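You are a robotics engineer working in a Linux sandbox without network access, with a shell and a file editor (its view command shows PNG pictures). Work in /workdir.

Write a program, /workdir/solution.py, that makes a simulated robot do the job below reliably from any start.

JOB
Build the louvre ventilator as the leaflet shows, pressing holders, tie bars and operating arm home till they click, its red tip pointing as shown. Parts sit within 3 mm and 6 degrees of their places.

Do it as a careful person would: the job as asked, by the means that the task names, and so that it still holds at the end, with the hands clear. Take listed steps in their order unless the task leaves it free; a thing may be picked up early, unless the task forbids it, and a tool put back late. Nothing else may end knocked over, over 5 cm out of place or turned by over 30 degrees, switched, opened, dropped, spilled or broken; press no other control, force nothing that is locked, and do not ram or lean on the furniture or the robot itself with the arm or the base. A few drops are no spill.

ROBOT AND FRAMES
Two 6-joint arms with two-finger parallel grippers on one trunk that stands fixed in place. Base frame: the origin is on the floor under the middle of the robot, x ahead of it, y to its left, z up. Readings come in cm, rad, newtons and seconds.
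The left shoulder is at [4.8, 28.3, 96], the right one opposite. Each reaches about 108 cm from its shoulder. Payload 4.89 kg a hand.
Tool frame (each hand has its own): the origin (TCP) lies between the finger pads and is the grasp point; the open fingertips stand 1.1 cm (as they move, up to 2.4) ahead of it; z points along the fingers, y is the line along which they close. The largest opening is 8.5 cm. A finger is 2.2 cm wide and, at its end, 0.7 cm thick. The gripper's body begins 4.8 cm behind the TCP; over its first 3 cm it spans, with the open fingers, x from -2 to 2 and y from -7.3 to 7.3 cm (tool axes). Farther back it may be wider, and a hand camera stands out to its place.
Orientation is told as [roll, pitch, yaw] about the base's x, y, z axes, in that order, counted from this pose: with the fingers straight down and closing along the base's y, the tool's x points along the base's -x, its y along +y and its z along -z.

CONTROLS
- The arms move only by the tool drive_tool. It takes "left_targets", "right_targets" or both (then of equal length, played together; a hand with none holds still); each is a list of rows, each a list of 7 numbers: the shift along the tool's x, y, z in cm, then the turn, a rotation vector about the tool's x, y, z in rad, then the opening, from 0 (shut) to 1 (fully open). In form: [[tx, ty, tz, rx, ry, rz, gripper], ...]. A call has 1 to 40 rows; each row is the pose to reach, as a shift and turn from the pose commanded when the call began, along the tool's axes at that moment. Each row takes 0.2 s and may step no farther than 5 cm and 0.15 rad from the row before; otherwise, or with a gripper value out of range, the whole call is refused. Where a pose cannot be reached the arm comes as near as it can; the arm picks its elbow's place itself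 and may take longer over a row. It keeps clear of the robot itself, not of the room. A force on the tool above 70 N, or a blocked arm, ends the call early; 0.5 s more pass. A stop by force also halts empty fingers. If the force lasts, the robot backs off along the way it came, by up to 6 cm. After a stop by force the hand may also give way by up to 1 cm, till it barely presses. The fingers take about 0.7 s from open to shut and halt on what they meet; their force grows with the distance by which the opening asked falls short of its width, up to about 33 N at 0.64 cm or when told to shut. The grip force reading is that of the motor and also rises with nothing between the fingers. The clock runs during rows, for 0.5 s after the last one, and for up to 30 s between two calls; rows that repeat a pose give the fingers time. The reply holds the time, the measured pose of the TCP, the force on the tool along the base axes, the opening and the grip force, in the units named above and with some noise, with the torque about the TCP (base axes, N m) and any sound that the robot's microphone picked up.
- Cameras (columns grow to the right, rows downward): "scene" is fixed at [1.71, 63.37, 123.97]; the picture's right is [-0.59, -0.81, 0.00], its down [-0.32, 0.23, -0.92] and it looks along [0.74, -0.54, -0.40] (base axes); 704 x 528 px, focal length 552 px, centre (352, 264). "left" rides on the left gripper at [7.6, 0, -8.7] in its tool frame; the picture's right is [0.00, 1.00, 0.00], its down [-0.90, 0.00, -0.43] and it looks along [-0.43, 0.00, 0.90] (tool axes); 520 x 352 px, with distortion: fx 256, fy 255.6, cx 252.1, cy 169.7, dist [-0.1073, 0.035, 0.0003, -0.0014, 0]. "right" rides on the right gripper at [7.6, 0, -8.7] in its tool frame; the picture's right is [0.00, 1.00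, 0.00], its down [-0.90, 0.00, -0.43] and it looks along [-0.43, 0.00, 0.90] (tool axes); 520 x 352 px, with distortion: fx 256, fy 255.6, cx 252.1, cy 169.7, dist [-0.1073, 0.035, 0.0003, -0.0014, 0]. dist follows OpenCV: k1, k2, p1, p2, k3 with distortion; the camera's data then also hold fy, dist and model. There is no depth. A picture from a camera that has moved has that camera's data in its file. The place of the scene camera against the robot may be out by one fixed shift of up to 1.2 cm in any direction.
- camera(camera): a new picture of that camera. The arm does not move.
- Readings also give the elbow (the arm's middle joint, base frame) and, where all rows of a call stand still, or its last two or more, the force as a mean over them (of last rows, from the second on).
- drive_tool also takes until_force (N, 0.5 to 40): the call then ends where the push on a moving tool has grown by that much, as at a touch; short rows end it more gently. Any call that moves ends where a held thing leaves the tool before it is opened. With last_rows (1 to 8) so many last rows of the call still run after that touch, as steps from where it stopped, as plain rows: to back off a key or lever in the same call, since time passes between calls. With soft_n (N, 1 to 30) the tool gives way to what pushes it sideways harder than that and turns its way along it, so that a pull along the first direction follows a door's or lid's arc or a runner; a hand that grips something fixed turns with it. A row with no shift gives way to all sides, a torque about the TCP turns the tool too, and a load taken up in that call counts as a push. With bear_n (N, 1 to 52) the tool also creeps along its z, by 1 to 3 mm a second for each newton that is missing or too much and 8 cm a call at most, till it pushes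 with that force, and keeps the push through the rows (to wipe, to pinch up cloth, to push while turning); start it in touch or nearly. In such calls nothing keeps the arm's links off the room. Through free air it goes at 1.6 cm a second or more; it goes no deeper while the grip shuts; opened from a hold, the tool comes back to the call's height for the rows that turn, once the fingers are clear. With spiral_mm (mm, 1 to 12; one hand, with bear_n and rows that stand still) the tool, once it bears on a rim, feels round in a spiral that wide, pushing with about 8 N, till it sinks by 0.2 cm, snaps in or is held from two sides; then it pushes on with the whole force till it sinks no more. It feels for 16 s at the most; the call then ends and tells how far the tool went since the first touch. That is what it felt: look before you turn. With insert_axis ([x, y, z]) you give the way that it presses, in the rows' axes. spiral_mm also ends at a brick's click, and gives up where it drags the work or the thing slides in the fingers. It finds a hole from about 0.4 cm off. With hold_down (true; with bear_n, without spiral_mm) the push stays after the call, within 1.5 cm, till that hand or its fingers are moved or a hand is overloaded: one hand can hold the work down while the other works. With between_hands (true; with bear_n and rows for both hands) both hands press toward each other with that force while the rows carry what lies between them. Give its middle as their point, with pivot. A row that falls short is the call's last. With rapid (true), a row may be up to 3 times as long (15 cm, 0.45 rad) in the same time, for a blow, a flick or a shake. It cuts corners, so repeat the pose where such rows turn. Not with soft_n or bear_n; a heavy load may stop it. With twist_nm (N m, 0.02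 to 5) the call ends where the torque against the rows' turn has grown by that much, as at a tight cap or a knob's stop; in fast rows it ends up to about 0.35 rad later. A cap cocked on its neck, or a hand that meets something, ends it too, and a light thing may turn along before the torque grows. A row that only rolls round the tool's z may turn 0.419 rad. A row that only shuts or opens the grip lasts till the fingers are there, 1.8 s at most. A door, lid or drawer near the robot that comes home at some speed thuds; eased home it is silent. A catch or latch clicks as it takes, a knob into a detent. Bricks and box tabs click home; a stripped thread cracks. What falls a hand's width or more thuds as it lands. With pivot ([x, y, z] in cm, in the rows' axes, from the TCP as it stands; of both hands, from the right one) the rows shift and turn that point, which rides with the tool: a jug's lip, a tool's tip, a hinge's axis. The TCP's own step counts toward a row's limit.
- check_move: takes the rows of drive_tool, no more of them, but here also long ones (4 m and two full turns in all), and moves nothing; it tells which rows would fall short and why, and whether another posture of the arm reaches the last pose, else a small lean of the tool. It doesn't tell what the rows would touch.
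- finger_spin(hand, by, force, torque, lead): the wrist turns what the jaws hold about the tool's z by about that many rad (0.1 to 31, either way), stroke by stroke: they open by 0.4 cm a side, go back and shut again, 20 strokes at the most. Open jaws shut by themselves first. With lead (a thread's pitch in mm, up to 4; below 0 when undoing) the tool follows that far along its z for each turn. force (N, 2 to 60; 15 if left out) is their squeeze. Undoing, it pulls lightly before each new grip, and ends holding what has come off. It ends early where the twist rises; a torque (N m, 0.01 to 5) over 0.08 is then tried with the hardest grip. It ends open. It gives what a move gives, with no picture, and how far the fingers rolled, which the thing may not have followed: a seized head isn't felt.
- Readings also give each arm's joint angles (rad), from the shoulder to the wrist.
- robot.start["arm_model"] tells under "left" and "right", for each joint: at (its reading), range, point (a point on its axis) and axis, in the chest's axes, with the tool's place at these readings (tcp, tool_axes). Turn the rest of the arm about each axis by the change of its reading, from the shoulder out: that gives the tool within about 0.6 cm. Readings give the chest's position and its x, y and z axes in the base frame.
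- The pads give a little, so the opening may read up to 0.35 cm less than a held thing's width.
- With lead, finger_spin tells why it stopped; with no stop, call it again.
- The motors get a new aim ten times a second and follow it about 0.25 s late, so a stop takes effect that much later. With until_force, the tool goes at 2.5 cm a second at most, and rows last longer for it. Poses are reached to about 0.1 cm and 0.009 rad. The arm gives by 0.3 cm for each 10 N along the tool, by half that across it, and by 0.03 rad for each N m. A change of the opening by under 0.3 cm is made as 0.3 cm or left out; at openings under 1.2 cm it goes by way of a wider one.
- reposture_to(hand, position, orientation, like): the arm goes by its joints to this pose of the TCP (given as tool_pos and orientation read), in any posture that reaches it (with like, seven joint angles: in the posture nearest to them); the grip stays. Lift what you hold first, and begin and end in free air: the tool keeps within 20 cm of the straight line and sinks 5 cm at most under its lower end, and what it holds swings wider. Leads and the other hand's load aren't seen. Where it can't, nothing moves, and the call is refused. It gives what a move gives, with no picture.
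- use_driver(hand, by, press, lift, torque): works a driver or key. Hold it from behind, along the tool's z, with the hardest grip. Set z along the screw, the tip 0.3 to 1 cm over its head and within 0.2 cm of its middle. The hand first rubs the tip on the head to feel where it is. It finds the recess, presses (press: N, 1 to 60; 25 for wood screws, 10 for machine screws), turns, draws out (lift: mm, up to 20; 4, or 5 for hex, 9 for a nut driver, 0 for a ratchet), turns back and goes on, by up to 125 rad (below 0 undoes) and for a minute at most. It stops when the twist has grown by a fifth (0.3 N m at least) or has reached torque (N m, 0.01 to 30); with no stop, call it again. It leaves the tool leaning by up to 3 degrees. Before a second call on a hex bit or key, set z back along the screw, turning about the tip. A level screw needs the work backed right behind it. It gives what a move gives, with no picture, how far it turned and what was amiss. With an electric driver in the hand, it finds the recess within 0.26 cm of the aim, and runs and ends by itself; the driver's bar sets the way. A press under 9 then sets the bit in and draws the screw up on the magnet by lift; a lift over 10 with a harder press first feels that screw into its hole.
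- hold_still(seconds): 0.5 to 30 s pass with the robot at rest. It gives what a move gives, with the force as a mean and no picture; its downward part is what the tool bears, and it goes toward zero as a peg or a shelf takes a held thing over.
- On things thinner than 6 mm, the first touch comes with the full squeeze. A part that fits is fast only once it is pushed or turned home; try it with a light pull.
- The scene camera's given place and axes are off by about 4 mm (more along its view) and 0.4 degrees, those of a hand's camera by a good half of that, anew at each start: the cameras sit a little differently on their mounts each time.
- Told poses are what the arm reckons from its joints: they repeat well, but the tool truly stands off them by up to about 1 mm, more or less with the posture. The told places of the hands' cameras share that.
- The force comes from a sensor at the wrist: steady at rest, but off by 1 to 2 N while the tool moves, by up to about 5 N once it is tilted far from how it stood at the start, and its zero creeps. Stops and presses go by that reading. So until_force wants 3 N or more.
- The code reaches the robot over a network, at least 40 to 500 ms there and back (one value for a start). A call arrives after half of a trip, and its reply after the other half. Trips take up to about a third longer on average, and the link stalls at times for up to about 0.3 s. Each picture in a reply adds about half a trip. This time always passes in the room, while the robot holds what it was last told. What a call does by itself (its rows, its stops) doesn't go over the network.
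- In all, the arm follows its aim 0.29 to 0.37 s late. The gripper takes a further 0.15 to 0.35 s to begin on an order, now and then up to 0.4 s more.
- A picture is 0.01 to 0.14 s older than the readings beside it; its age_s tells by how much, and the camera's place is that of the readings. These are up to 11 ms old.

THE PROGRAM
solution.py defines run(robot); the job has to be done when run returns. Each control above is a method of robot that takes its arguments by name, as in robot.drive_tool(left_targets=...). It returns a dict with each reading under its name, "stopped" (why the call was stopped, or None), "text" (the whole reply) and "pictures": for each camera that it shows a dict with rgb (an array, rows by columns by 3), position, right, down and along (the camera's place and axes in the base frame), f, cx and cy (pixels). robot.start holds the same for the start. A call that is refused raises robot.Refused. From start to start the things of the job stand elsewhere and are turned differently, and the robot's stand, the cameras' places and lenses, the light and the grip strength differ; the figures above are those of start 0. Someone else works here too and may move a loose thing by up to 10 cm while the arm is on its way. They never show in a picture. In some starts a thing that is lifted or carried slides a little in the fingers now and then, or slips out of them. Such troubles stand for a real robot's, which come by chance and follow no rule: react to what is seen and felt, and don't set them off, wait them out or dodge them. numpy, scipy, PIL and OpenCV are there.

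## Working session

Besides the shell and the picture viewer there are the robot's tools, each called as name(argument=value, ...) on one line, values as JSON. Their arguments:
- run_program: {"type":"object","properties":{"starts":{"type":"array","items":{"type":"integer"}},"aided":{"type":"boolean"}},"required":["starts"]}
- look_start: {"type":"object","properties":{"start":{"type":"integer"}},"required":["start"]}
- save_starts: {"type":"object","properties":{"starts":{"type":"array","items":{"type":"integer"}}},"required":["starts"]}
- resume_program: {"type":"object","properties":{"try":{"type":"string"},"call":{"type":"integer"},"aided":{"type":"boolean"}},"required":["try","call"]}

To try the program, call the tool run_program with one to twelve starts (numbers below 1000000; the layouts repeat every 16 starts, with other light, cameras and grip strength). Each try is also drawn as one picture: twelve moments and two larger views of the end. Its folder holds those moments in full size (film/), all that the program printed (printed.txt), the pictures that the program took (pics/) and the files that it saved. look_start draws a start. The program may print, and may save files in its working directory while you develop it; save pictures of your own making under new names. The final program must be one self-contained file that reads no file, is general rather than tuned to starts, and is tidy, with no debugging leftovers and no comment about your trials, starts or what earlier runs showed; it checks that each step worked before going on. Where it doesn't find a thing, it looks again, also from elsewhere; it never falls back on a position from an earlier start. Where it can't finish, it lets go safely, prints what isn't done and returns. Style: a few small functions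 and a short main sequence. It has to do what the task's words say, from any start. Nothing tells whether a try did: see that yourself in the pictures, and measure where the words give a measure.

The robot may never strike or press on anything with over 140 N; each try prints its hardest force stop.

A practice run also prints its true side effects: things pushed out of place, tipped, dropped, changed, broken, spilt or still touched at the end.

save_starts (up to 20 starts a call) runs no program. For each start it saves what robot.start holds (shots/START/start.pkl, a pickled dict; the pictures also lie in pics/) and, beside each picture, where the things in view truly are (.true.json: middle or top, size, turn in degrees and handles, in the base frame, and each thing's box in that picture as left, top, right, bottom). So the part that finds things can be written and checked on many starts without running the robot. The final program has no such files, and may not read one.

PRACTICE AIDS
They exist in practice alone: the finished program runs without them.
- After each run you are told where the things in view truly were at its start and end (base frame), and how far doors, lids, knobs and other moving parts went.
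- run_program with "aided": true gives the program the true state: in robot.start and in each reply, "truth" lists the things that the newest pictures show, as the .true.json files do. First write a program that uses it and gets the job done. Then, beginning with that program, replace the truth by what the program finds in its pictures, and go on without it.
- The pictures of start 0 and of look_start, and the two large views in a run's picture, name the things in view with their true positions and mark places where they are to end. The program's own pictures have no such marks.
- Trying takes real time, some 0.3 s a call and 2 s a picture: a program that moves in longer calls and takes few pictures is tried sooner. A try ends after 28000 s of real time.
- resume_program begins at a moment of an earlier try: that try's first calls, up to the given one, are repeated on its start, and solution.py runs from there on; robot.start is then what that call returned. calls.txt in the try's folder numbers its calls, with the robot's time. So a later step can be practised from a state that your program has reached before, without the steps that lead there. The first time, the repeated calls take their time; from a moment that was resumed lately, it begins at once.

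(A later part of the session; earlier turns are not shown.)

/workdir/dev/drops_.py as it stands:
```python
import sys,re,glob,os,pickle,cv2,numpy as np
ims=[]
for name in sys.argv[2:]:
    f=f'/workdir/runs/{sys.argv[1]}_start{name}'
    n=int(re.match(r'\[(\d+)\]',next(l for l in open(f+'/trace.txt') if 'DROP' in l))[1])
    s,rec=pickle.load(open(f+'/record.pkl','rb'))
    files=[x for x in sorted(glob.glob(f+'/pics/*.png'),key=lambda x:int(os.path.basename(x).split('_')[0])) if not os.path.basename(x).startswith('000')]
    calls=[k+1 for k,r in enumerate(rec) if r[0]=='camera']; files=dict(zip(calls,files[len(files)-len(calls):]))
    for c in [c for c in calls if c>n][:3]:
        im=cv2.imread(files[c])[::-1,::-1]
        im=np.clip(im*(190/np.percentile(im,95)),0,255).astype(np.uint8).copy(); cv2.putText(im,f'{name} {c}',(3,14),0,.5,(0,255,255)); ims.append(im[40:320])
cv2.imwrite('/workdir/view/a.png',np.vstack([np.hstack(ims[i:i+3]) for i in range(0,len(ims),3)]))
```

run_program(starts=[72,73,78,80,82,83,84,85], aided=true)

```text
start 72: the program ran to its end; ended at 1472 s after 761 calls; force stops 0; side effects: none; picture: runs/042_start72/film.png
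truly, at the start (base frame, cm): frosted slat middle [80.0, 47.0, 78.6], turned -69.0 degrees; frosted slat middle [81.4, 43.2, 78.6], turned -69.0 degrees; frosted slat middle [82.9, 39.5, 78.6], turned -69.0 degrees; frosted slat middle [84.3, 35.8, 78.6], turned -69.0 degrees; frosted slat middle [85.8, 32.0, 78.6], turned -69.0 degrees; blade holder middle [70.5, -21.4, 80.0], turned -84.0 degrees; blade holder middle [71.0, -26.0, 80.0], turned -84.0 degrees; blade holder middle [75.5, -20.9, 80.0], turned -84.0 degrees; blade holder middle [76.0, -25.5, 80.0], turned -84.0 degrees; blade holder middle [80.5, -20.4, 80.0], turned -84.0 degrees; blade holder middle [80.9, -24.9, 80.0], turned -84.0 degrees; blade holder middle [85.4, -19.8, 80.0], turned -84.0 degrees; blade holder middle [85.9, -24.4, 80.0], turned -84.0 degrees; blade holder middle [90.4, -19.3, 80.0], turned -84.0 degrees; blade holder middle [90.9, -23.9, 80.0], turned -84.0 degrees; tie bar middle [77.5, -32.0, 74.5], turned 0.0 degrees
truly, at the end (base frame, cm): frosted slat middle [77.0, 18.4, 80.4], turned -91.0 degrees; frosted slat middle [76.9, 11.7, 80.4], turned -90.0 degrees; frosted slat middle [76.8, 5.0, 80.4], turned -91.0 degrees; frosted slat middle [76.8, -1.7, 80.4], turned -90.0 degrees; frosted slat middle [76.8, -8.3, 80.4], turned -90.0 degrees; blade holder middle [88.2, 18.4, 80.1], turned -90.0 degrees; blade holder middle [88.1, 5.0, 80.1], turned -90.0 degrees; blade holder middle [88.1, 11.7, 80.1], turned -91.0 degrees; blade holder middle [88.1, -1.7, 80.1], turned -90.0 degrees; blade holder middle [65.7, 18.5, 80.1], turned -90.0 degrees; blade holder middle [88.0, -8.4, 80.1], turned -90.0 degrees; blade holder middle [65.6, 5.1, 80.1], turned -90.0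 degrees; blade holder middle [65.6, 11.8, 80.1], turned -90.0 degrees; blade holder middle [65.4, -8.3, 80.1], turned -90.0 degrees; blade holder middle [65.5, -1.6, 80.1], turned -90.0 degrees; tie bar middle [65.5, 5.1, 84.9], turned 90.0 degrees
Trouble: the operating arm was dropped on purpose.
Trouble: the operating arm is not where it was.
Trouble: the operating arm goes in without a click; it may be upside down.
calls 761 t 1472 real 1422 cpu 95

start 73: the program ran to its end; ended at 2202 s after 889 calls; force stops 0; side effects: none; picture: runs/042_start73/film.png
truly, at the start (base frame, cm): frosted slat middle [69.6, 43.1, 78.6], turned -84.0 degrees; frosted slat middle [70.0, 39.1, 78.6], turned -84.0 degrees; frosted slat middle [70.5, 35.1, 78.6], turned -84.0 degrees; frosted slat middle [70.9, 31.2, 78.6], turned -84.0 degrees; frosted slat middle [71.3, 27.2, 78.6], turned -84.0 degrees; blade holder middle [69.2, -25.8, 80.0], turned -88.0 degrees; blade holder middle [69.4, -30.4, 80.0], turned -88.0 degrees; blade holder middle [74.2, -25.7, 80.0], turned -88.0 degrees; blade holder middle [74.4, -30.3, 80.0], turned -88.0 degrees; blade holder middle [79.2, -25.5, 80.0], turned -88.0 degrees; blade holder middle [79.4, -30.1, 80.0], turned -88.0 degrees; blade holder middle [84.2, -25.4, 80.0], turned -88.0 degrees; blade holder middle [84.4, -30.0, 80.0], turned -88.0 degrees; blade holder middle [89.2, -25.2, 80.0], turned -88.0 degrees; blade holder middle [89.4, -29.8, 80.0], turned -88.0 degrees; tie bar middle [75.3, -46.0, 74.5], turned -45.0 degrees
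truly, at the end (base frame, cm): frosted slat middle [77.1, 13.4, 80.4], turned -90.0 degrees; frosted slat middle [77.1, 6.7, 80.4], turned -90.0 degrees; frosted slat middle [77.0, 0.0, 80.4], turned -90.0 degrees; frosted slat middle [77.0, -6.6, 80.4], turned -90.0 degrees; frosted slat middle [77.1, -13.4, 80.4], turned -90.0 degrees; blade holder middle [88.3, 13.4, 80.1], turned -90.0 degrees; blade holder middle [88.3, 6.7, 80.1], turned -91.0 degrees; blade holder middle [88.3, -6.7, 80.1], turned -90.0 degrees; blade holder middle [88.3, 0.0, 80.1], turned -90.0 degrees; blade holder middle [65.8, 13.4, 80.1], turned -90.0 degrees; blade holder middle [88.4, -13.4, 80.1], turned -90.0 degrees; blade holder middle [65.8, 0.0, 80.1], turned -90.0 degrees; blade holder middle [65.8, 6.7, 80.1], turned -90.0 degrees; blade holder middle [65.7, -13.4, 80.1], turned -90.0 degrees; blade holder middle [65.8, -6.7, 80.1], turned -90.0 degrees; tie bar middle [88.3, 0.0, 84.9], turned 90.0 degrees
Trouble: the slat has slipped out of the fingers.
Trouble: the operating arm was dropped on purpose.
Trouble: the operating arm is not where it was.
Trouble: the operating arm is not where it was.
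Trouble: cannot find the operating arm.
Trouble: the operating arm is not where it was.
Trouble: the operating arm is not where it was.
Trouble: the operating arm is not where it was.
Trouble: the operating arm is not where it was.
Trouble: the operating arm is not where it was.
Trouble: the operating arm is not where it was.
Stopped: it does not work. Not done: operating arm
calls 889 t 2202 real 2392 cpu 633

start 78: the program ran to its end; ended at 1669 s after 804 calls; force stops 0; side effects: none; picture: runs/042_start78/film.png
truly, at the start (base frame, cm): frosted slat middle [71.8, 44.7, 78.6], turned -95.0 degrees; frosted slat middle [71.4, 40.7, 78.6], turned -95.0 degrees; frosted slat middle [71.1, 36.7, 78.6], turned -95.0 degrees; frosted slat middle [70.8, 32.7, 78.6], turned -95.0 degrees; frosted slat middle [70.5, 28.7, 78.6], turned -95.0 degrees; blade holder middle [70.3, -20.8, 80.0], turned -84.0 degrees; blade holder middle [70.8, -25.4, 80.0], turned -84.0 degrees; blade holder middle [75.2, -20.2, 80.0], turned -84.0 degrees; blade holder middle [75.7, -24.8, 80.0], turned -84.0 degrees; blade holder middle [80.2, -19.7, 80.0], turned -84.0 degrees; blade holder middle [80.7, -24.3, 80.0], turned -84.0 degrees; blade holder middle [85.2, -19.2, 80.0], turned -84.0 degrees; blade holder middle [85.7, -23.7, 80.0], turned -84.0 degrees; blade holder middle [90.1, -18.6, 80.0], turned -84.0 degrees; blade holder middle [90.6, -23.2, 80.0], turned -84.0 degrees; tie bar middle [86.9, -31.3, 74.5], turned 2.0 degrees
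truly, at the end (base frame, cm): frosted slat middle [76.9, -8.4, 80.4], turned -90.0 degrees; frosted slat middle [76.9, 5.1, 80.4], turned -90.0 degrees; frosted slat middle [77.0, 18.4, 80.4], turned -90.0 degrees; frosted slat middle [76.9, 11.7, 80.4], turned -90.0 degrees; frosted slat middle [76.9, -1.7, 80.4], turned -90.0 degrees; blade holder middle [88.2, 18.4, 80.1], turned -90.0 degrees; blade holder middle [88.2, 5.0, 80.1], turned -91.0 degrees; blade holder middle [88.3, 11.7, 80.1], turned -90.0 degrees; blade holder middle [88.2, -1.7, 80.1], turned -90.0 degrees; blade holder middle [65.6, 18.4, 80.1], turned -90.0 degrees; blade holder middle [88.1, -8.4, 80.1], turned -90.0 degrees; blade holder middle [65.6, 5.0, 80.1], turned -90.0 degrees; blade holder middle [65.7, 11.8, 80.1], turned -90.0 degrees; blade holder middle [65.6, -8.3, 80.1], turned -90.0 degrees; blade holder middle [65.6, -1.7, 80.1], turned -91.0 degrees; tie bar middle [65.6, 5.0, 84.9], turned 90.0 degrees
Trouble: the operating arm has slipped out of the fingers.
Trouble: the operating arm was dropped on purpose.
Trouble: the operating arm has slipped out of the fingers.
Trouble: the operating arm goes in without a click; it may be upside down.
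calls 804 t 1669 real 1614 cpu 112

start 80: the program ran to its end; ended at 1625 s after 741 calls; force stops 0; side effects: none; picture: runs/042_start80/film.png
truly, at the start (base frame, cm): frosted slat middle [73.7, 53.0, 78.6], turned -98.0 degrees; frosted slat middle [73.1, 49.1, 78.6], turned -98.0 degrees; frosted slat middle [72.5, 45.1, 78.6], turned -98.0 degrees; frosted slat middle [71.9, 41.2, 78.6], turned -98.0 degrees; frosted slat middle [71.3, 37.2, 78.6], turned -98.0 degrees; blade holder middle [65.7, -13.3, 80.0], turned -103.0 degrees; blade holder middle [64.6, -17.8, 80.0], turned -103.0 degrees; blade holder middle [70.5, -14.5, 80.0], turned -103.0 degrees; blade holder middle [69.5, -18.9, 80.0], turned -103.0 degrees; blade holder middle [75.4, -15.6, 80.0], turned -103.0 degrees; blade holder middle [74.3, -20.1, 80.0], turned -103.0 degrees; blade holder middle [80.3, -16.7, 80.0], turned -103.0 degrees; blade holder middle [79.2, -21.2, 80.0], turned -103.0 degrees; blade holder middle [85.1, -17.9, 80.0], turned -103.0 degrees; blade holder middle [84.1, -22.4, 80.0], turned -103.0 degrees; tie bar middle [77.5, -27.0, 74.5], turned 0.0 degrees
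truly, at the end (base frame, cm): frosted slat middle [76.9, -3.5, 80.4], turned 90.0 degrees; frosted slat middle [77.0, 3.2, 80.4], turned 90.0 degrees; frosted slat middle [77.0, 9.9, 80.4], turned -90.0 degrees; frosted slat middle [77.0, 16.7, 80.4], turned -90.0 degrees; frosted slat middle [77.0, 23.4, 80.4], turned -90.0 degrees; blade holder middle [88.3, 23.4, 80.1], turned -90.0 degrees; blade holder middle [88.2, 16.7, 80.1], turned -90.0 degrees; blade holder middle [88.2, 10.0, 80.1], turned -90.0 degrees; blade holder middle [88.3, 3.3, 80.1], turned -90.0 degrees; blade holder middle [65.7, 23.4, 80.1], turned -90.0 degrees; blade holder middle [88.3, -3.4, 80.1], turned -90.0 degrees; blade holder middle [65.7, 10.0, 80.1], turned -90.0 degrees; blade holder middle [65.7, 16.7, 80.1], turned -90.0 degrees; blade holder middle [65.7, -3.4, 80.1], turned -90.0 degrees; blade holder middle [65.7, 3.3, 80.1], turned -90.0 degrees; tie bar middle [65.7, 10.0, 84.9], turned -90.0 degrees
Trouble: the operating arm was dropped on purpose.
Trouble: the operating arm is not where it was.
calls 741 t 1624 real 1569 cpu 100

start 82: the program ran to its end; ended at 1401 s after 660 calls; force stops 0; side effects: none; picture: runs/042_start82/film.png
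truly, at the start (base frame, cm): frosted slat middle [91.5, 41.6, 78.6], turned -110.0 degrees; frosted slat middle [90.1, 37.8, 78.6], turned -110.0 degrees; frosted slat middle [88.8, 34.1, 78.6], turned -110.0 degrees; frosted slat middle [87.4, 30.3, 78.6], turned -110.0 degrees; frosted slat middle [86.0, 26.5, 78.6], turned -110.0 degrees; blade holder middle [71.3, -26.1, 80.0], turned -92.0 degrees; blade holder middle [71.1, -30.7, 80.0], turned -92.0 degrees; blade holder middle [76.3, -26.3, 80.0], turned -92.0 degrees; blade holder middle [76.1, -30.9, 80.0], turned -92.0 degrees; blade holder middle [81.3, -26.5, 80.0], turned -92.0 degrees; blade holder middle [81.1, -31.1, 80.0], turned -92.0 degrees; blade holder middle [86.2, -26.7, 80.0], turned -92.0 degrees; blade holder middle [86.1, -31.3, 80.0], turned -92.0 degrees; blade holder middle [91.2, -26.9, 80.0], turned -92.0 degrees; blade holder middle [91.1, -31.5, 80.0], turned -92.0 degrees; tie bar middle [77.6, -37.7, 74.5], turned -2.0 degrees
truly, at the end (base frame, cm): frosted slat middle [77.0, -13.3, 80.4], turned -90.0 degrees; frosted slat middle [77.0, -6.7, 80.4], turned -90.0 degrees; frosted slat middle [77.0, 0.0, 80.4], turned 90.0 degrees; frosted slat middle [77.0, 6.7, 80.4], turned -90.0 degrees; frosted slat middle [77.0, 13.5, 80.4], turned -90.0 degrees; blade holder middle [88.3, 13.5, 80.1], turned -90.0 degrees; blade holder middle [88.3, 6.8, 80.1], turned -90.0 degrees; blade holder middle [88.3, 0.1, 80.1], turned -90.0 degrees; blade holder middle [65.7, 13.5, 80.1], turned -90.0 degrees; blade holder middle [88.3, -13.3, 80.1], turned -90.0 degrees; blade holder middle [65.8, 0.1, 80.1], turned -90.0 degrees; blade holder middle [65.8, 6.8, 80.1], turned -90.0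 degrees; blade holder middle [65.7, -13.3, 80.1], turned -90.0 degrees; blade holder middle [65.7, -6.6, 80.1], turned -91.0 degrees; tie bar middle [88.3, 0.1, 84.9], turned 90.0 degrees; tie bar middle [65.7, 0.1, 84.9], turned -90.0 degrees
Trouble: the operating arm was dropped on purpose.
Trouble: no way to bring the operating arm to its place.
Trouble: no way to bring the operating arm to its place.
Trouble: no way to bring the operating arm to its place.
Trouble: no way to bring the operating arm to its place.
Trouble: no way to bring the operating arm to its place.
Trouble: no way to bring the operating arm to its place.
Trouble: no way to bring the operating arm to its place.
Trouble: no way to bring the operating arm to its place.
Trouble: no way to bring the operating arm to its place.
Stopped: it does not work. Not done: operating arm
calls 660 t 1401 real 1727 cpu 346

start 83: the program ran to its end; ended at 1653 s after 788 calls; force stops 0; side effects: vent lever on the floor; picture: runs/042_start83/film.png
truly, at the start (base frame, cm): frosted slat middle [91.4, 39.3, 78.6], turned -105.0 degrees; frosted slat middle [90.3, 35.4, 78.6], turned -105.0 degrees; frosted slat middle [89.3, 31.6, 78.6], turned -105.0 degrees; frosted slat middle [88.2, 27.7, 78.6], turned -105.0 degrees; frosted slat middle [87.2, 23.9, 78.6], turned -105.0 degrees; blade holder middle [73.9, -30.2, 80.0], turned -95.0 degrees; blade holder middle [73.5, -34.8, 80.0], turned -95.0 degrees; blade holder middle [78.9, -30.7, 80.0], turned -95.0 degrees; blade holder middle [78.5, -35.3, 80.0], turned -95.0 degrees; blade holder middle [83.9, -31.2, 80.0], turned -95.0 degrees; blade holder middle [83.5, -35.8, 80.0], turned -95.0 degrees; blade holder middle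 [88.9, -31.6, 80.0], turned -95.0 degrees; blade holder middle [88.4, -36.2, 80.0], turned -95.0 degrees; blade holder middle [93.8, -32.1, 80.0], turned -95.0 degrees; blade holder middle [93.4, -36.7, 80.0], turned -95.0 degrees; tie bar middle [83.2, -42.5, 74.5], turned -4.0 degrees
truly, at the end (base frame, cm): frosted slat middle [77.7, -18.4, 80.4], turned -90.0 degrees; frosted slat middle [77.7, -11.7, 80.4], turned -90.0 degrees; frosted slat middle [77.7, -4.9, 80.4], turned -90.0 degrees; frosted slat middle [77.8, 1.7, 80.4], turned -90.0 degrees; frosted slat middle [77.8, 8.3, 80.4], turned -90.0 degrees; blade holder middle [89.1, 1.6, 80.1], turned -90.0 degrees; blade holder middle [89.0, 8.3, 80.1], turned -90.0 degrees; blade holder middle [89.0, -11.8, 80.1], turned -90.0 degrees; blade holder middle [89.0, -5.1, 80.1], turned -90.0 degrees; blade holder middle [66.5, 8.4, 80.1], turned -90.0 degrees; blade holder middle [89.0, -18.5, 80.1], turned -90.0 degrees; blade holder middle [66.5, -4.9, 80.1], turned -90.0 degrees; blade holder middle [66.5, 1.7, 80.1], turned -90.0 degrees; blade holder middle [66.4, -18.4, 80.1], turned -90.0 degrees; blade holder middle [66.4, -11.7, 80.1], turned -90.0 degrees; tie bar middle [89.0, -5.1, 84.9], turned 90.0 degrees
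Trouble: the operating arm was dropped on purpose.
Trouble: cannot find the operating arm.
cent call last):
  File "solution.py", line 1750, in run
    _run(rec)
    ~~~~^^^^^
  File "solution.py", line 1542, in run
    persist(bench, fill, place)
    ~~~~~~~^^^^^^^^^^^^^^^^^^^^
  File "solution.py", line 1527, in persist
    clear_up(bench)
    ~~~~~~~~^^^^^^^
  File "solution.py", line 1460, in clear_up
    bench.find_again(thing)
    ~~~~~~~~~~~~~~~~^^^^^^^
  File "solution.py", line 906, in find_again
    self.look_for(thing, pictures, (x - half, x + half, y - half, y + half), is_part)
    ~~~~~~~~~~~~~^^^^^^^^^^^^^^^^^^^^^^^^^^^^^^^^^^^^^^^^^^^^^^^^^^^^^^^^^^^^^^^^^^^^
  File "solution.py", line 1734, in _look_for
    raise RuntimeError('lost twice')
RuntimeError: lost twice

calls 788 t 1653 real 1863 cpu 359

start 84: the program ran to its end; ended at 1947 s after 833 calls; force stops 0; side effects: none; picture: runs/042_start84/film.png
truly, at the start (base frame, cm): frosted slat middle [89.3, 35.1, 78.6], turned -116.0 degrees; frosted slat middle [87.6, 31.5, 78.6], turned -116.0 degrees; frosted slat middle [85.9, 27.9, 78.6], turned -116.0 degrees; frosted slat middle [84.1, 24.3, 78.6], turned -116.0 degrees; frosted slat middle [82.4, 20.7, 78.6], turned -116.0 degrees; blade holder middle [70.2, -30.1, 80.0], turned -85.0 degrees; blade holder middle [70.6, -34.7, 80.0], turned -85.0 degrees; blade holder middle [75.1, -29.6, 80.0], turned -85.0 degrees; blade holder middle [75.6, -34.2, 80.0], turned -85.0 degrees; blade holder middle [80.1, -29.2, 80.0], turned -85.0 degrees; blade holder middle [80.6, -33.7, 80.0], turned -85.0 degrees; blade holder middle [85.1, -28.7, 80.0], turned -85.0 degrees; blade holder middle [85.5, -33.3, 80.0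], turned -85.0 degrees; blade holder middle [90.1, -28.2, 80.0], turned -85.0 degrees; blade holder middle [90.5, -32.8, 80.0], turned -85.0 degrees; tie bar middle [81.2, -51.1, 74.5], turned -10.0 degrees
truly, at the end (base frame, cm): frosted slat middle [76.9, -18.4, 80.4], turned -90.0 degrees; frosted slat middle [76.9, -11.7, 80.4], turned -90.0 degrees; frosted slat middle [76.8, -5.0, 80.4], turned 90.0 degrees; frosted slat middle [76.9, 1.7, 80.4], turned -90.0 degrees; frosted slat middle [76.9, 8.4, 80.4], turned -90.0 degrees; blade holder middle [88.2, 1.7, 80.1], turned -90.0 degrees; blade holder middle [88.2, 8.4, 80.1], turned -90.0 degrees; blade holder middle [88.1, -11.7, 80.1], turned -90.0 degrees; blade holder middle [88.1, -5.0, 80.1], turned -90.0 degrees; blade holder middle [65.6, 8.4, 80.1], turned -91.0 degrees; blade holder middle [88.2, -18.4, 80.1], turned -90.0 degrees; blade holder middle [65.6, -5.0, 80.1], turned -90.0 degrees; blade holder middle [65.6, 1.7, 80.1], turned -90.0 degrees; blade holder middle [65.6, -18.4, 80.1], turned -90.0 degrees; blade holder middle [65.6, -11.7, 80.1], turned -90.0 degrees; tie bar middle [88.2, -5.0, 84.9], turned 90.0 degrees
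Trouble: the tie bar is in the way of the fingers.
Trouble: the operating arm was dropped on purpose.
Trouble: the operating arm goes in without a click; it may be upside down.
calls 833 t 1947 real 1864 cpu 83

start 85: the program ran to its end; ended at 2864 s after 1226 calls; force stops 0; side effects: none; picture: runs/042_start85/film.png
truly, at the start (base frame, cm): frosted slat middle [82.8, 41.2, 78.6], turned -68.0 degrees; frosted slat middle [84.3, 37.4, 78.6], turned -68.0 degrees; frosted slat middle [85.8, 33.7, 78.6], turned -68.0 degrees; frosted slat middle [87.3, 30.0, 78.6], turned -68.0 degrees; frosted slat middle [88.8, 26.3, 78.6], turned -68.0 degrees; blade holder middle [75.4, -23.8, 80.0], turned -87.0 degrees; blade holder middle [75.7, -28.4, 80.0], turned -87.0 degrees; blade holder middle [80.4, -23.6, 80.0], turned -87.0 degrees; blade holder middle [80.7, -28.1, 80.0], turned -87.0 degrees; blade holder middle [85.4, -23.3, 80.0], turned -87.0 degrees; blade holder middle [85.7, -27.9, 80.0], turned -87.0 degrees; blade holder middle [90.4, -23.1, 80.0], turned -87.0 degrees; blade holder middle [90.7, -27.7, 80.0], turned -87.0 degrees; blade holder middle [95.4, -22.8, 80.0], turned -87.0 degrees; blade holder middle [95.7, -27.4, 80.0], turned -87.0 degrees; tie bar middle [87.0, -35.4, 74.5], turned 175.0 degrees
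truly, at the end (base frame, cm): frosted slat middle [77.0, 13.5, 80.4], turned -90.0 degrees; frosted slat middle [77.0, 6.7, 80.4], turned -90.0 degrees; frosted slat middle [77.0, 0.0, 80.4], turned -90.0 degrees; frosted slat middle [77.1, -6.6, 80.4], turned -90.0 degrees; frosted slat middle [77.0, -13.3, 80.4], turned -90.0 degrees; blade holder middle [88.2, 13.5, 80.1], turned -90.0 degrees; blade holder middle [88.2, 6.8, 80.1], turned -90.0 degrees; blade holder middle [88.3, -6.6, 80.1], turned -90.0 degrees; blade holder middle [88.3, 0.1, 80.1], turned -90.0 degrees; blade holder middle [65.7, 13.4, 80.1], turned -90.0 degrees; blade holder middle [88.3, -13.3, 80.1], turned -90.0 degrees; blade holder middle [65.7, 0.0, 80.1], turned -90.0 degrees; blade holder middle [65.7, 6.7, 80.1], turned -90.0 degrees; blade holder middle [65.8, -13.4, 80.1], turned -90.0 degrees; blade holder middle [65.7, -6.7, 80.1], turned -90.0 degrees; tie bar middle [65.7, 0.0, 84.9], turned -90.0 degrees
Trouble: the tie bar has slipped out of the fingers.
Trouble: the tie bar has slipped out of the fingers.
Trouble: the near tie bar goes in without a click; it may be upside down.
Trouble: the operating arm was dropped on purpose.
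Trouble: the operating arm has slipped out of the fingers.
Trouble: the operating arm has slipped out of the fingers.
Trouble: the operating arm is not where it was.
Trouble: the operating arm goes in without a click; it may be upside down.
calls 1226 t 2864 real 2750 cpu 155
```

```bash
cd /workdir; for n in 72 78 84; do echo "=== $n"; awk '/DROP/{f=1} f' runs/042_start$n/trace.txt | grep -E "DROP|locate|seen_seated|choose|!!|FILLED|TEXT|press_home|is_seated|lay_aside|pass_over|set_down|push_down" | cut -c1-200; done
```

```text
=== 72
[633] DROP [ 71.79 -17.42  87.     0.33  -0.21 174.5 ]
[634]    TEXT heard: thud
[634] !! fill Moved the operating arm was dropped on purpose
[641]  seen_seated False [ 71.79 -17.42  87.     0.33  -0.21 174.5 ] 3.7s
[641]  locate operating arm True [ 72.25 -18.05  73.98  -2.01   1.1  156.37] 13.3s
[641] choose ('right', array([ 72.25, -18.05,  73.98,  -2.01,   1.1 , 156.37]), 'hold', array([2.9 , 0.  , 2.92, 0.  , 0.  , 0.  ]), 0.0) 0.1s
[646] !! take Moved the operating arm is not where it was
[646] !! fill Moved the operating arm is not where it was
[655]  seen_seated False [ 72.22 -17.96  73.98  -2.01   1.1  156.95] 3.8s
[655]  locate operating arm True [ 72.29 -18.03  73.95  -1.05   0.78 156.6 ] 13.7s
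[655] choose ('right', array([ 72.29, -18.03,  73.95,  -1.05,   0.78, 156.6 ]), 'hold', array([  2.62,   0.  ,   2.92,   0.  , -12.  ,   0.  ]), 0.0) 0.1s
[691]  push_down  0.0s
[692]  press_home  0.1s
[695]  is_seated True 0.0s
[695] choose ('right', array([ 71.77, -12.93,  77.58,  -0.  ,  -0.5 ,  -0.68]), 'hold', array([0.19, 0.  , 3.33, 0.  , 0.  , 0.  ]), 0.0) 0.4s
[709]  set_down  0.2s
[709]  lay_aside  1.0s
[709] !! fill Trouble the operating arm goes in without a click; it may be upside down
[710] choose ('left', array([ 77.42, -23.04,  77.65, 179.03,  18.64,   5.94]), 'hold', array([  2.62,   0.  ,   2.92,   0.  , -12.  ,   0.  ]), 0.0, 'right', array([ 76.51, -23.13,  78.95,   5.69, -54
[731]  pass_over  0.2s
[753]    TEXT heard: snap
[754]  push_down  0.0s
[755]  press_home  0.0s
[758]  is_seated True 0.1s
[758] FILLED operating arm [ 71.74 -12.89  77.66  -0.    -0.32  -0.97] t 1460
=== 78
[663] DROP [ 73.93 -23.15  87.05  -0.28  -0.17 101.01]
[664] !! fill Moved the operating arm was dropped on purpose
[671]  seen_seated False [ 73.93 -23.15  87.05  -0.28  -0.17 101.01] 3.7s
[671]  locate operating arm True [ 79.47 -20.12  77.7  -84.5   50.41 140.32] 13.3s
[671] choose ('left', array([ 79.47, -20.12,  77.7 , -84.5 ,  50.41, 140.32]), 'hold', array([  2.9 ,   0.  ,   2.75,   0.  ,   0.  , 180.  ]), 0.0, 'right', array([ 80.25, -19.3 ,  80.22,  -2.79,   8
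[680] !! drive Moved the operating arm has slipped out of the fingers
[680] !! take Moved the operating arm has slipped out of the fingers
[680] !! fill Moved the operating arm has slipped out of the fingers
[686]  seen_seated False [ 79.49 -20.04  90.59 -85.81  48.23 141.8 ] 3.9s
[686]  locate operating arm True [ 78.66 -22.1   77.31 -28.61  85.95 104.57] 13.4s
[686] choose ('left', array([ 78.66, -22.1 ,  77.31, -28.61,  85.95, 104.57]), 'hold', array([  2.9 ,   0.  ,   2.75,   0.  ,   0.  , 180.  ]), 0.0, 'right', array([ 79.58, -22.48,  79.88,  16.57,   4
[704]  pass_over  0.1s
[733]  push_down  0.0s
[734]  press_home  0.1s
[737]  is_seated True 0.1s
[737] choose ('right', array([ 71.78, -12.92,  77.64,   0.  ,   0.22,  -0.52]), 'hold', array([0.19, 0.  , 3.33, 0.  , 0.  , 0.  ]), 0.0) 0.4s
[749] !! measure_hold Trouble cannot see how the operating arm sits in the fingers
[754]  set_down  0.2s
[754]  lay_aside  1.1s
[754] !! fill Trouble the operating arm goes in without a click; it may be upside down
[754] choose ('left', array([ 77.11, -22.25,  77.65, 179.02,  18.76,   5.98]), 'hold', array([  2.62,   0.  ,   2.92,   0.  , -12.  ,   0.  ]), 0.0, 'right', array([ 76.2 , -22.35,  78.95,   5.73, -54
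[774]  pass_over  0.2s
[796]    TEXT heard: snap
[797]  push_down  0.0s
[798]  press_home  0.0s
[801]  is_seated True 0.1s
[801] FILLED operating arm [ 71.82 -12.84  77.68  -0.    -0.31  -0.18] t 1656
=== 84
[659] DROP [ 74.05 -26.73  87.02  -0.05  -0.3  -77.75]
[660]    TEXT heard: thud
[660] !! fill Moved the operating arm was dropped on purpose
[666]  seen_seated False [ 74.05 -26.73  87.02  -0.05  -0.3  -77.75] 4.1s
[666]  locate operating arm True [ 79.48 -31.42  76.13  -1.29   0.56 173.56] 12.2s
[666] choose ('right', array([ 77.04, -31.72,  76.1 ,   0.  ,   0.  ,   5.58]), 'hold', array([0.  , 0.  , 3.15, 0.  , 0.  , 0.  ]), 0.0) 0.0s
[666] choose ('right', array([ 79.48, -31.42,  76.13,  -1.29,   0.56, 173.56]), 'hold', array([6.56, 0.  , 3.33, 0.  , 0.  , 0.  ]), 0.0) 0.2s
[685]  set_down  0.3s
[685] choose ('right', array([ 77.04, -31.68,  76.1 ,   0.  ,   0.  ,   5.16]), 'hold', array([0.  , 0.  , 3.15, 0.  , 0.  , 0.  ]), 0.0) 0.0s
[718]  push_down  0.0s
[719]  press_home  0.1s
[722]  is_seated True 0.0s
[722] choose ('right', array([ 71.93, -22.98,  77.58,  -0.01,  -0.63,  -0.75]), 'hold', array([0.19, 0.  , 3.33, 0.  , 0.  , 0.  ]), 0.0) 0.3s
[736]  set_down  0.2s
[736]  lay_aside  0.9s
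[736] !! fill Trouble the operating arm goes in without a click; it may be upside down
[737] choose ('right', array([ 77.09, -31.7 ,  76.1 ,   0.  ,   0.  ,   5.2 ]), 'hold', array([0.  , 0.  , 3.15, 0.  , 0.  , 0.  ]), 0.0) 0.0s
[737] choose ('right', array([ 78.29, -33.99,  76.1 ,   0.  ,   0.  ,  50.2 ]), 'hold', array([0.  , 0.  , 3.15, 0.  , 0.  , 0.  ]), 0.0) 0.0s
[737] choose ('right', array([ 80.75, -34.75,  76.1 ,   0.  ,   0.  ,  95.2 ]), 'hold', array([0.  , 0.  , 3.15, 0.  , 0.  , 0.  ]), 0.0) 0.0s
[737] choose ('right', array([ 83.03, -33.56,  76.1 ,   0.  ,   0.  , 140.2 ]), 'hold', array([0.  , 0.  , 3.15, 0.  , 0.  , 0.  ]), 0.0) 0.0s
[737] choose ('right', array([  83.8 ,  -31.09,   76.1 ,    0.  ,    0.  , -174.8 ]), 'hold', array([0.  , 0.  , 3.32, 0.  , 0.  , 0.  ]), 0.0) 0.0s
[737] choose ('right', array([  82.6 ,  -28.81,   76.1 ,    0.  ,    0.  , -129.8 ]), 'hold', array([0.  , 0.  , 3.15, 0.  , 0.  , 0.  ]), 0.0) 0.0s
[737] choose ('right', array([ 80.14, -28.04,  76.1 ,   0.  ,   0.  , -84.8 ]), 'hold', array([0.  , 0.  , 3.15, 0.  , 0.  , 0.  ]), 0.0) 0.0s
[737] choose ('left', array([ 77.09, -31.7 ,  77.65, 179.26,  16.32,   5.2 ]), 'hold', array([ -1.24,   0.  ,   3.13,  -0.  , -40.  , 180.  ]), 0.0, 'right', array([ 82.76, -31.19,  79.23,   3.63, -39
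[759]  pass_over  0.2s
[794]  set_down  0.4s
[794] choose ('right', array([ 80.  , -28.17,  76.1 ,   0.  ,   0.  , -84.72]), 'hold', array([0.  , 0.  , 3.15, 0.  , 0.  , 0.  ]), 0.0) 0.0s
[825]    TEXT heard: snap
[826]  push_down  0.0s
[827]  press_home  0.0s
[830]  is_seated True 0.0s
[830] FILLED operating arm [ 71.97 -22.95  77.63  -0.    -0.86  -0.28] t 1934
```

```bash
cd /workdir/dev && python drops_.py 042 72 73 78 82 83 84
```

```text
(no output)
```

View /workdir/view/a.png

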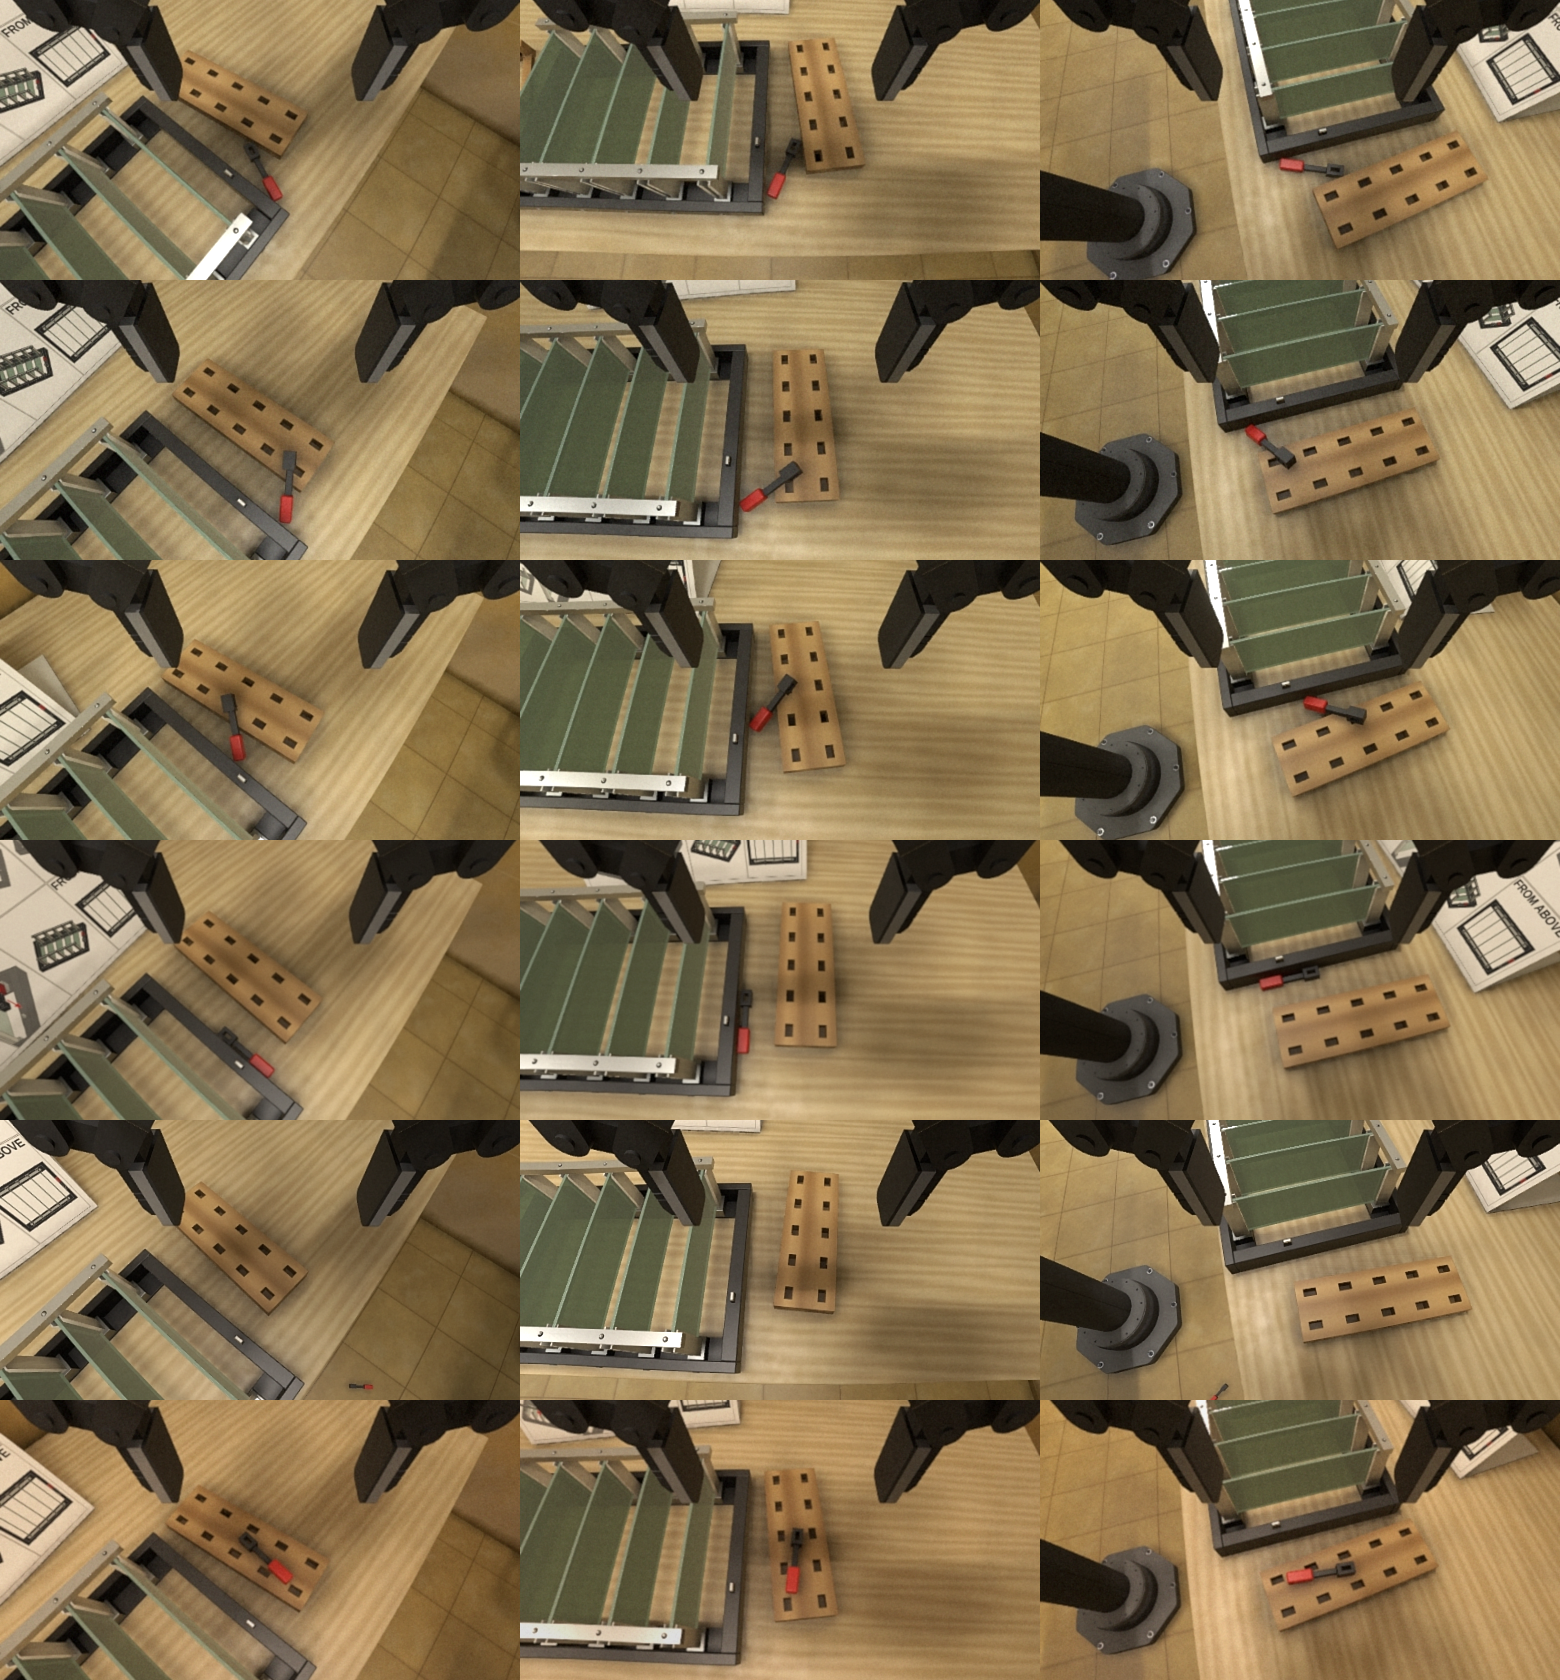

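```bash
cd /workdir && awk '/DROP/{f=1} f' runs/042_start73/trace.txt | grep -vE "fit operating arm p3|drive" | cut -c1-210 | head -70
```

```text
[672] DROP [ 72.41 -28.49  86.99  -0.05   0.15  62.17]
[673] !! fill Moved the operating arm was dropped on purpose
[680]  seen_seated False [ 72.41 -28.49  86.99  -0.05   0.15  62.17] 4.1s
[680]  locate operating arm False [ 72.41 -28.49  86.99  -0.05   0.15  62.17] 12.9s
[696]    fit operating arm p6/8 n757 s0.56 w0.53 [ 70.91 -26.24  76.56 -15.17  -8.19 123.89] d [-0.19  0.13  0.48 -2.45  0.27 -1.44] 
[696]    fit operating arm p6/8 n732 s0.61 w0.59 [ 70.19 -26.46  77.35 -62.93  67.99 124.42] d [-0.17  0.18  0.5  -3.11  0.7  -1.13] 
[696]    fit operating arm p6/8 n805 s0.58 w0.56 [ 70.89 -26.28  76.75 -17.19  -8.19 123.66] d [-0.15  0.29 -0.39  2.22  4.63 -2.79] 
[696]    fit operating arm p6/8 n773 s0.63 w0.60 [ 70.16 -26.49  77.49 -63.9   67.92 124.2 ] d [-0.07  0.28 -0.37  1.86  4.74 -2.35] 
[696]    fit operating arm p6/8 n768 s0.51 w0.45 [ 69.96 -26.01  78.53 -69.99  60.74 125.05] d [ 0.42  0.18 -0.32  1.38  3.06  1.94] 
[696]  locate operating arm True [ 70.16 -26.49  77.49 -63.9   67.92 124.2 ] 88.0s
[696] choose ('right', array([ 75.92, -27.76,  76.1 ,   0.  ,   0.  ,   1.32]), 'hold', array([0.  , 0.  , 3.15, 0.  , 0.  , 0.  ]), 0.0) 0.0s
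[696] choose ('right', array([ 70.16, -26.49,  77.49, -63.9 ,  67.92, 124.2 ]), 'hold', array([6.56, 0.  , 3.  , 0.  , 0.  , 0.  ]), 0.0, 'left', array([ 70.4 , -25.25,  79.5 , -17.46,  -8.23, 124.2 ])) 0.5s
[700]    fit operating arm p1/1 n124 s0.54 w0.47 [ 70.06 -26.47  77.47 -63.16  68.37 123.64] d [-0.1   0.02 -0.02  0.07 -0.16 -0.5 ] 
[703]    fit operating arm p1/1 n103 s0.35 w0.34 [ 70.19 -26.34  77.45 -62.91  68.52 123.45] d [ 0.13  0.12 -0.02  0.03 -0.05 -0.17] 
[703] !! take Moved the operating arm is not where it was
[703] !! fill Moved the operating arm is not where it was
[712]  seen_seated False [ 70.06 -26.47  77.47 -63.16  68.37 123.64] 4.1s
[712]  locate operating arm True [ 70.12 -26.41  77.59 -65.48  71.07 123.79] 14.7s
[712] choose ('right', array([ 75.92, -27.76,  76.1 ,   0.  ,   0.  ,   1.32]), 'hold', array([0.  , 0.  , 3.15, 0.  , 0.  , 0.  ]), 0.0) 0.0s
[712] choose ('right', array([ 70.12, -26.41,  77.59, -65.48,  71.07, 123.79]), 'hold', array([6.56, 0.  , 3.  , 0.  , 0.  , 0.  ]), 0.0, 'left', array([ 70.47, -25.09,  79.53, -20.09,  -5.64, 123.79])) 0.5s
[716]    fit operating arm p1/1 n155 s0.51 w0.48 [ 70.17 -26.43  77.6  -66.3   70.58 124.4 ] d [ 0.05 -0.01  0.01 -0.05  0.2   0.54] 
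[719]    fit operating arm p1/1 n102 s0.40 w0.39 [ 70.16 -26.4   77.59 -66.46  70.49 124.52] d [-0.01  0.02 -0.01 -0.01  0.04  0.1 ] 
[719] !! take Moved the operating arm is not where it was
[719] !! fill Moved the operating arm is not where it was
[728]  seen_seated False [ 70.17 -26.43  77.6  -66.3   70.58 124.4 ] 4.0s
[728]  locate operating arm False [ 70.17 -26.43  77.6  -66.3   70.58 124.4 ] 14.0s
[744]    fit operating arm p6/8 n770 s0.53 w0.49 [ 70.94 -26.27  76.48 -14.16  -7.91 123.67] d [-0.17  0.09  0.39 -1.42  0.52 -1.54] 
[744]    fit operating arm p6/8 n741 s0.57 w0.54 [ 70.21 -26.53  77.19 -61.21  68.19 124.04] d [-0.15  0.11  0.34 -1.48  0.65 -1.22] 
[744]    fit operating arm p6/8 n833 s0.54 w0.52 [ 70.89 -26.29  76.75 -17.4   -7.87 123.51] d [-0.15 -0.07 -0.39  2.04  4.88 -3.05] 
[744]    fit operating arm p6/8 n789 s0.60 w0.58 [ 70.17 -26.46  77.48 -64.27  68.12 124.35] d [-0.06 -0.05 -0.38  1.63  5.06 -2.36] 
[744]    fit operating arm p6/8 n792 s0.50 w0.44 [ 69.98 -25.93  78.59 -71.24  61.05 125.43] d [ 0.43  0.25 -0.26  0.31  3.64  1.67] 
[744]    fit operating arm p5/8 n411 s0.50 w0.41 [109.81  -1.87  77.88  -5.21  32.64  12.02] d [-0.06 -0.25 -0.29  1.18  1.48 -2.48] 
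[744]  locate operating arm False [ 70.17 -26.43  77.6  -66.3   70.58 124.4 ] 86.2s
[760]    fit operating arm p6/8 n793 s0.54 w0.51 [ 70.96 -26.28  76.52 -13.51  -9.05 123.94] d [-0.15  0.09  0.43 -0.82 -0.51 -0.93] 
[760]    fit operating arm p6/8 n749 s0.59 w0.56 [ 70.22 -26.53  77.22 -60.67  66.31 124.09] d [-0.13  0.11  0.37 -0.88 -1.07 -0.67] 
[760]    fit operating arm p6/8 n849 s0.53 w0.49 [ 70.9  -26.29  76.71 -16.4   -8.89 123.94] d [-0.15  0.28 -0.43  2.94  4.07 -2.16] 
[760]    fit operating arm p6/8 n796 s0.59 w0.55 [ 70.19 -26.48  77.44 -63.12  66.69 124.24] d [-0.05  0.29 -0.42  2.82  3.73 -1.77] 
[760]  locate operating arm False [ 70.17 -26.43  77.6  -66.3   70.58 124.4 ] 80.3s
[766]  seen_seated False [ 70.17 -26.43  77.6  -66.3   70.58 124.4 ] 3.6s
[766]  locate operating arm True [ 70.16 -26.41  77.49 -65.36  70.93 124.08] 13.4s
[766] choose ('right', array([ 75.92, -27.76,  76.1 ,   0.  ,   0.  ,   1.32]), 'hold', array([0.  , 0.  , 3.15, 0.  , 0.  , 0.  ]), 0.0) 0.0s
[766] choose ('right', array([ 70.16, -26.41,  77.49, -65.36,  70.93, 124.08]), 'hold', array([6.56, 0.  , 3.  , 0.  , 0.  , 0.  ]), 0.0, 'left', array([ 70.51, -25.11,  79.44, -19.37,  -5.49, 124.08])) 0.5s
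[770]    fit operating arm p1/1 n155 s0.52 w0.47 [ 70.13 -26.41  77.48 -65.54  70.82 124.22] d [-0.03  0.   -0.   -0.01  0.04  0.12] 
[773]    fit operating arm p1/1 n103 s0.40 w0.39 [ 70.15 -26.36  77.47 -65.82  70.66 124.43] d [ 0.02  0.05 -0.01 -0.02  0.07  0.19] 
[773] !! take Moved the operating arm is not where it was
[773] !! fill Moved the operating arm is not where it was
[782]  seen_seated False [ 70.13 -26.41  77.48 -65.54  70.82 124.22] 3.3s
[782]  locate operating arm True [ 70.25 -26.44  77.19 -64.64  71.59 124.65] 12.2s
[782] choose ('right', array([ 75.92, -27.76,  76.1 ,   0.  ,   0.  ,   1.32]), 'hold', array([0.  , 0.  , 3.15, 0.  , 0.  , 0.  ]), 0.0) 0.0s
[782] choose ('right', array([ 70.25, -26.44,  77.19, -64.64,  71.59, 124.65]), 'hold', array([6.56, 0.  , 3.  , 0.  , 0.  , 0.  ]), 0.0, 'left', array([ 70.64, -25.21,  79.19, -17.24,  -4.2 , 124.65])) 0.5s
[786]    fit operating arm p1/1 n152 s0.50 w0.48 [ 70.09 -26.37  77.16 -64.16  71.89 124.29] d [-0.16  0.07 -0.03  0.02 -0.1  -0.33] 
[789]    fit operating arm p1/1 n102 s0.41 w0.37 [ 70.05 -26.35  77.15 -63.87  72.07 124.08] d [-0.03  0.02 -0.01  0.01 -0.06 -0.2 ] 
[789] !! take Moved the operating arm is not where it was
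[789] !! fill Moved the operating arm is not where it was
[798]  seen_seated False [ 70.09 -26.37  77.16 -64.16  71.89 124.29] 3.3s
[798]  locate operating arm False [ 70.09 -26.37  77.16 -64.16  71.89 124.29] 12.4s
[814]    fit operating arm p6/8 n764 s0.54 w0.51 [ 70.93 -26.27  76.53 -14.83  -7.89 123.83] d [-0.17  0.1   0.44 -2.1   0.55 -1.51] 
[814]    fit operating arm p6/8 n735 s0.59 w0.57 [ 70.2  -26.5   77.3  -62.66  67.97 124.39] d [-0.15  0.14  0.45 -2.81  0.68 -1.11] 
[814]    fit operating arm p6/8 n816 s0.56 w0.53 [ 70.9  -26.29  76.74 -17.16  -8.31 123.65] d [-0.15  0.28 -0.4   2.25  4.51 -2.75] 
[814]    fit operating arm p6/8 n780 s0.61 w0.58 [ 70.17 -26.49  77.49 -64.5   67.77 124.42] d [-0.06  0.28 -0.37  1.41  4.79 -2.26] 
[814]    fit operating arm p5/8 n425 s0.51 w0.46 [109.46  -1.68  78.07  -4.98  32.05  12.18] d [-0.05 -0.05 -0.1   1.49  0.9  -2.42] 
[814]    fit operating arm p6/8 n831 s0.50 w0.47 [ 70.15 -26.39  77.48 -57.08  73.61 124.03] d [-0.04  0.02 -0.45 -2.08  2.31 -2.83] 
[814]  locate operating arm True [ 70.17 -26.49  77.49 -64.5   67.77 124.42] 77.2s
[814] choose ('right', array([ 75.92, -27.76,  76.1 ,   0.  ,   0.  ,   1.32]), 'hold', array([0.  , 0.  , 3.15, 0.  , 0.  , 0.  ]), 0.0) 0.0s
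[814] choose ('right', array([ 70.17, -26.49,  77.49, -64.5 ,  67.77, 124.42]), 'hold', array([6.56, 0.  , 3.  , 0.  , 0.  , 0.  ]), 0.0, 'left', array([ 70.41, -25.23,  79.49, -17.88,  -8.23, 124.42])) 0.5s
[818]    fit operating arm p1/1 n125 s0.52 w0.46 [ 70.17 -26.39  77.46 -65.09  67.4  124.88] d [ 0.    0.1  -0.03 -0.06  0.13  0.4 ] 
[821]    fit operating arm p1/1 n105 s0.33 w0.32 [ 70.15 -26.37  77.45 -64.6   67.71 124.5 ] d [-0.02  0.02 -0.01  0.05 -0.11 -0.33] 
[821] !! take Moved the operating arm is not where it was
[821] !! fill Moved the operating arm is not where it was
[830]  seen_seated False [ 70.17 -26.39  77.46 -65.09  67.4  124.88] 3.3s
```

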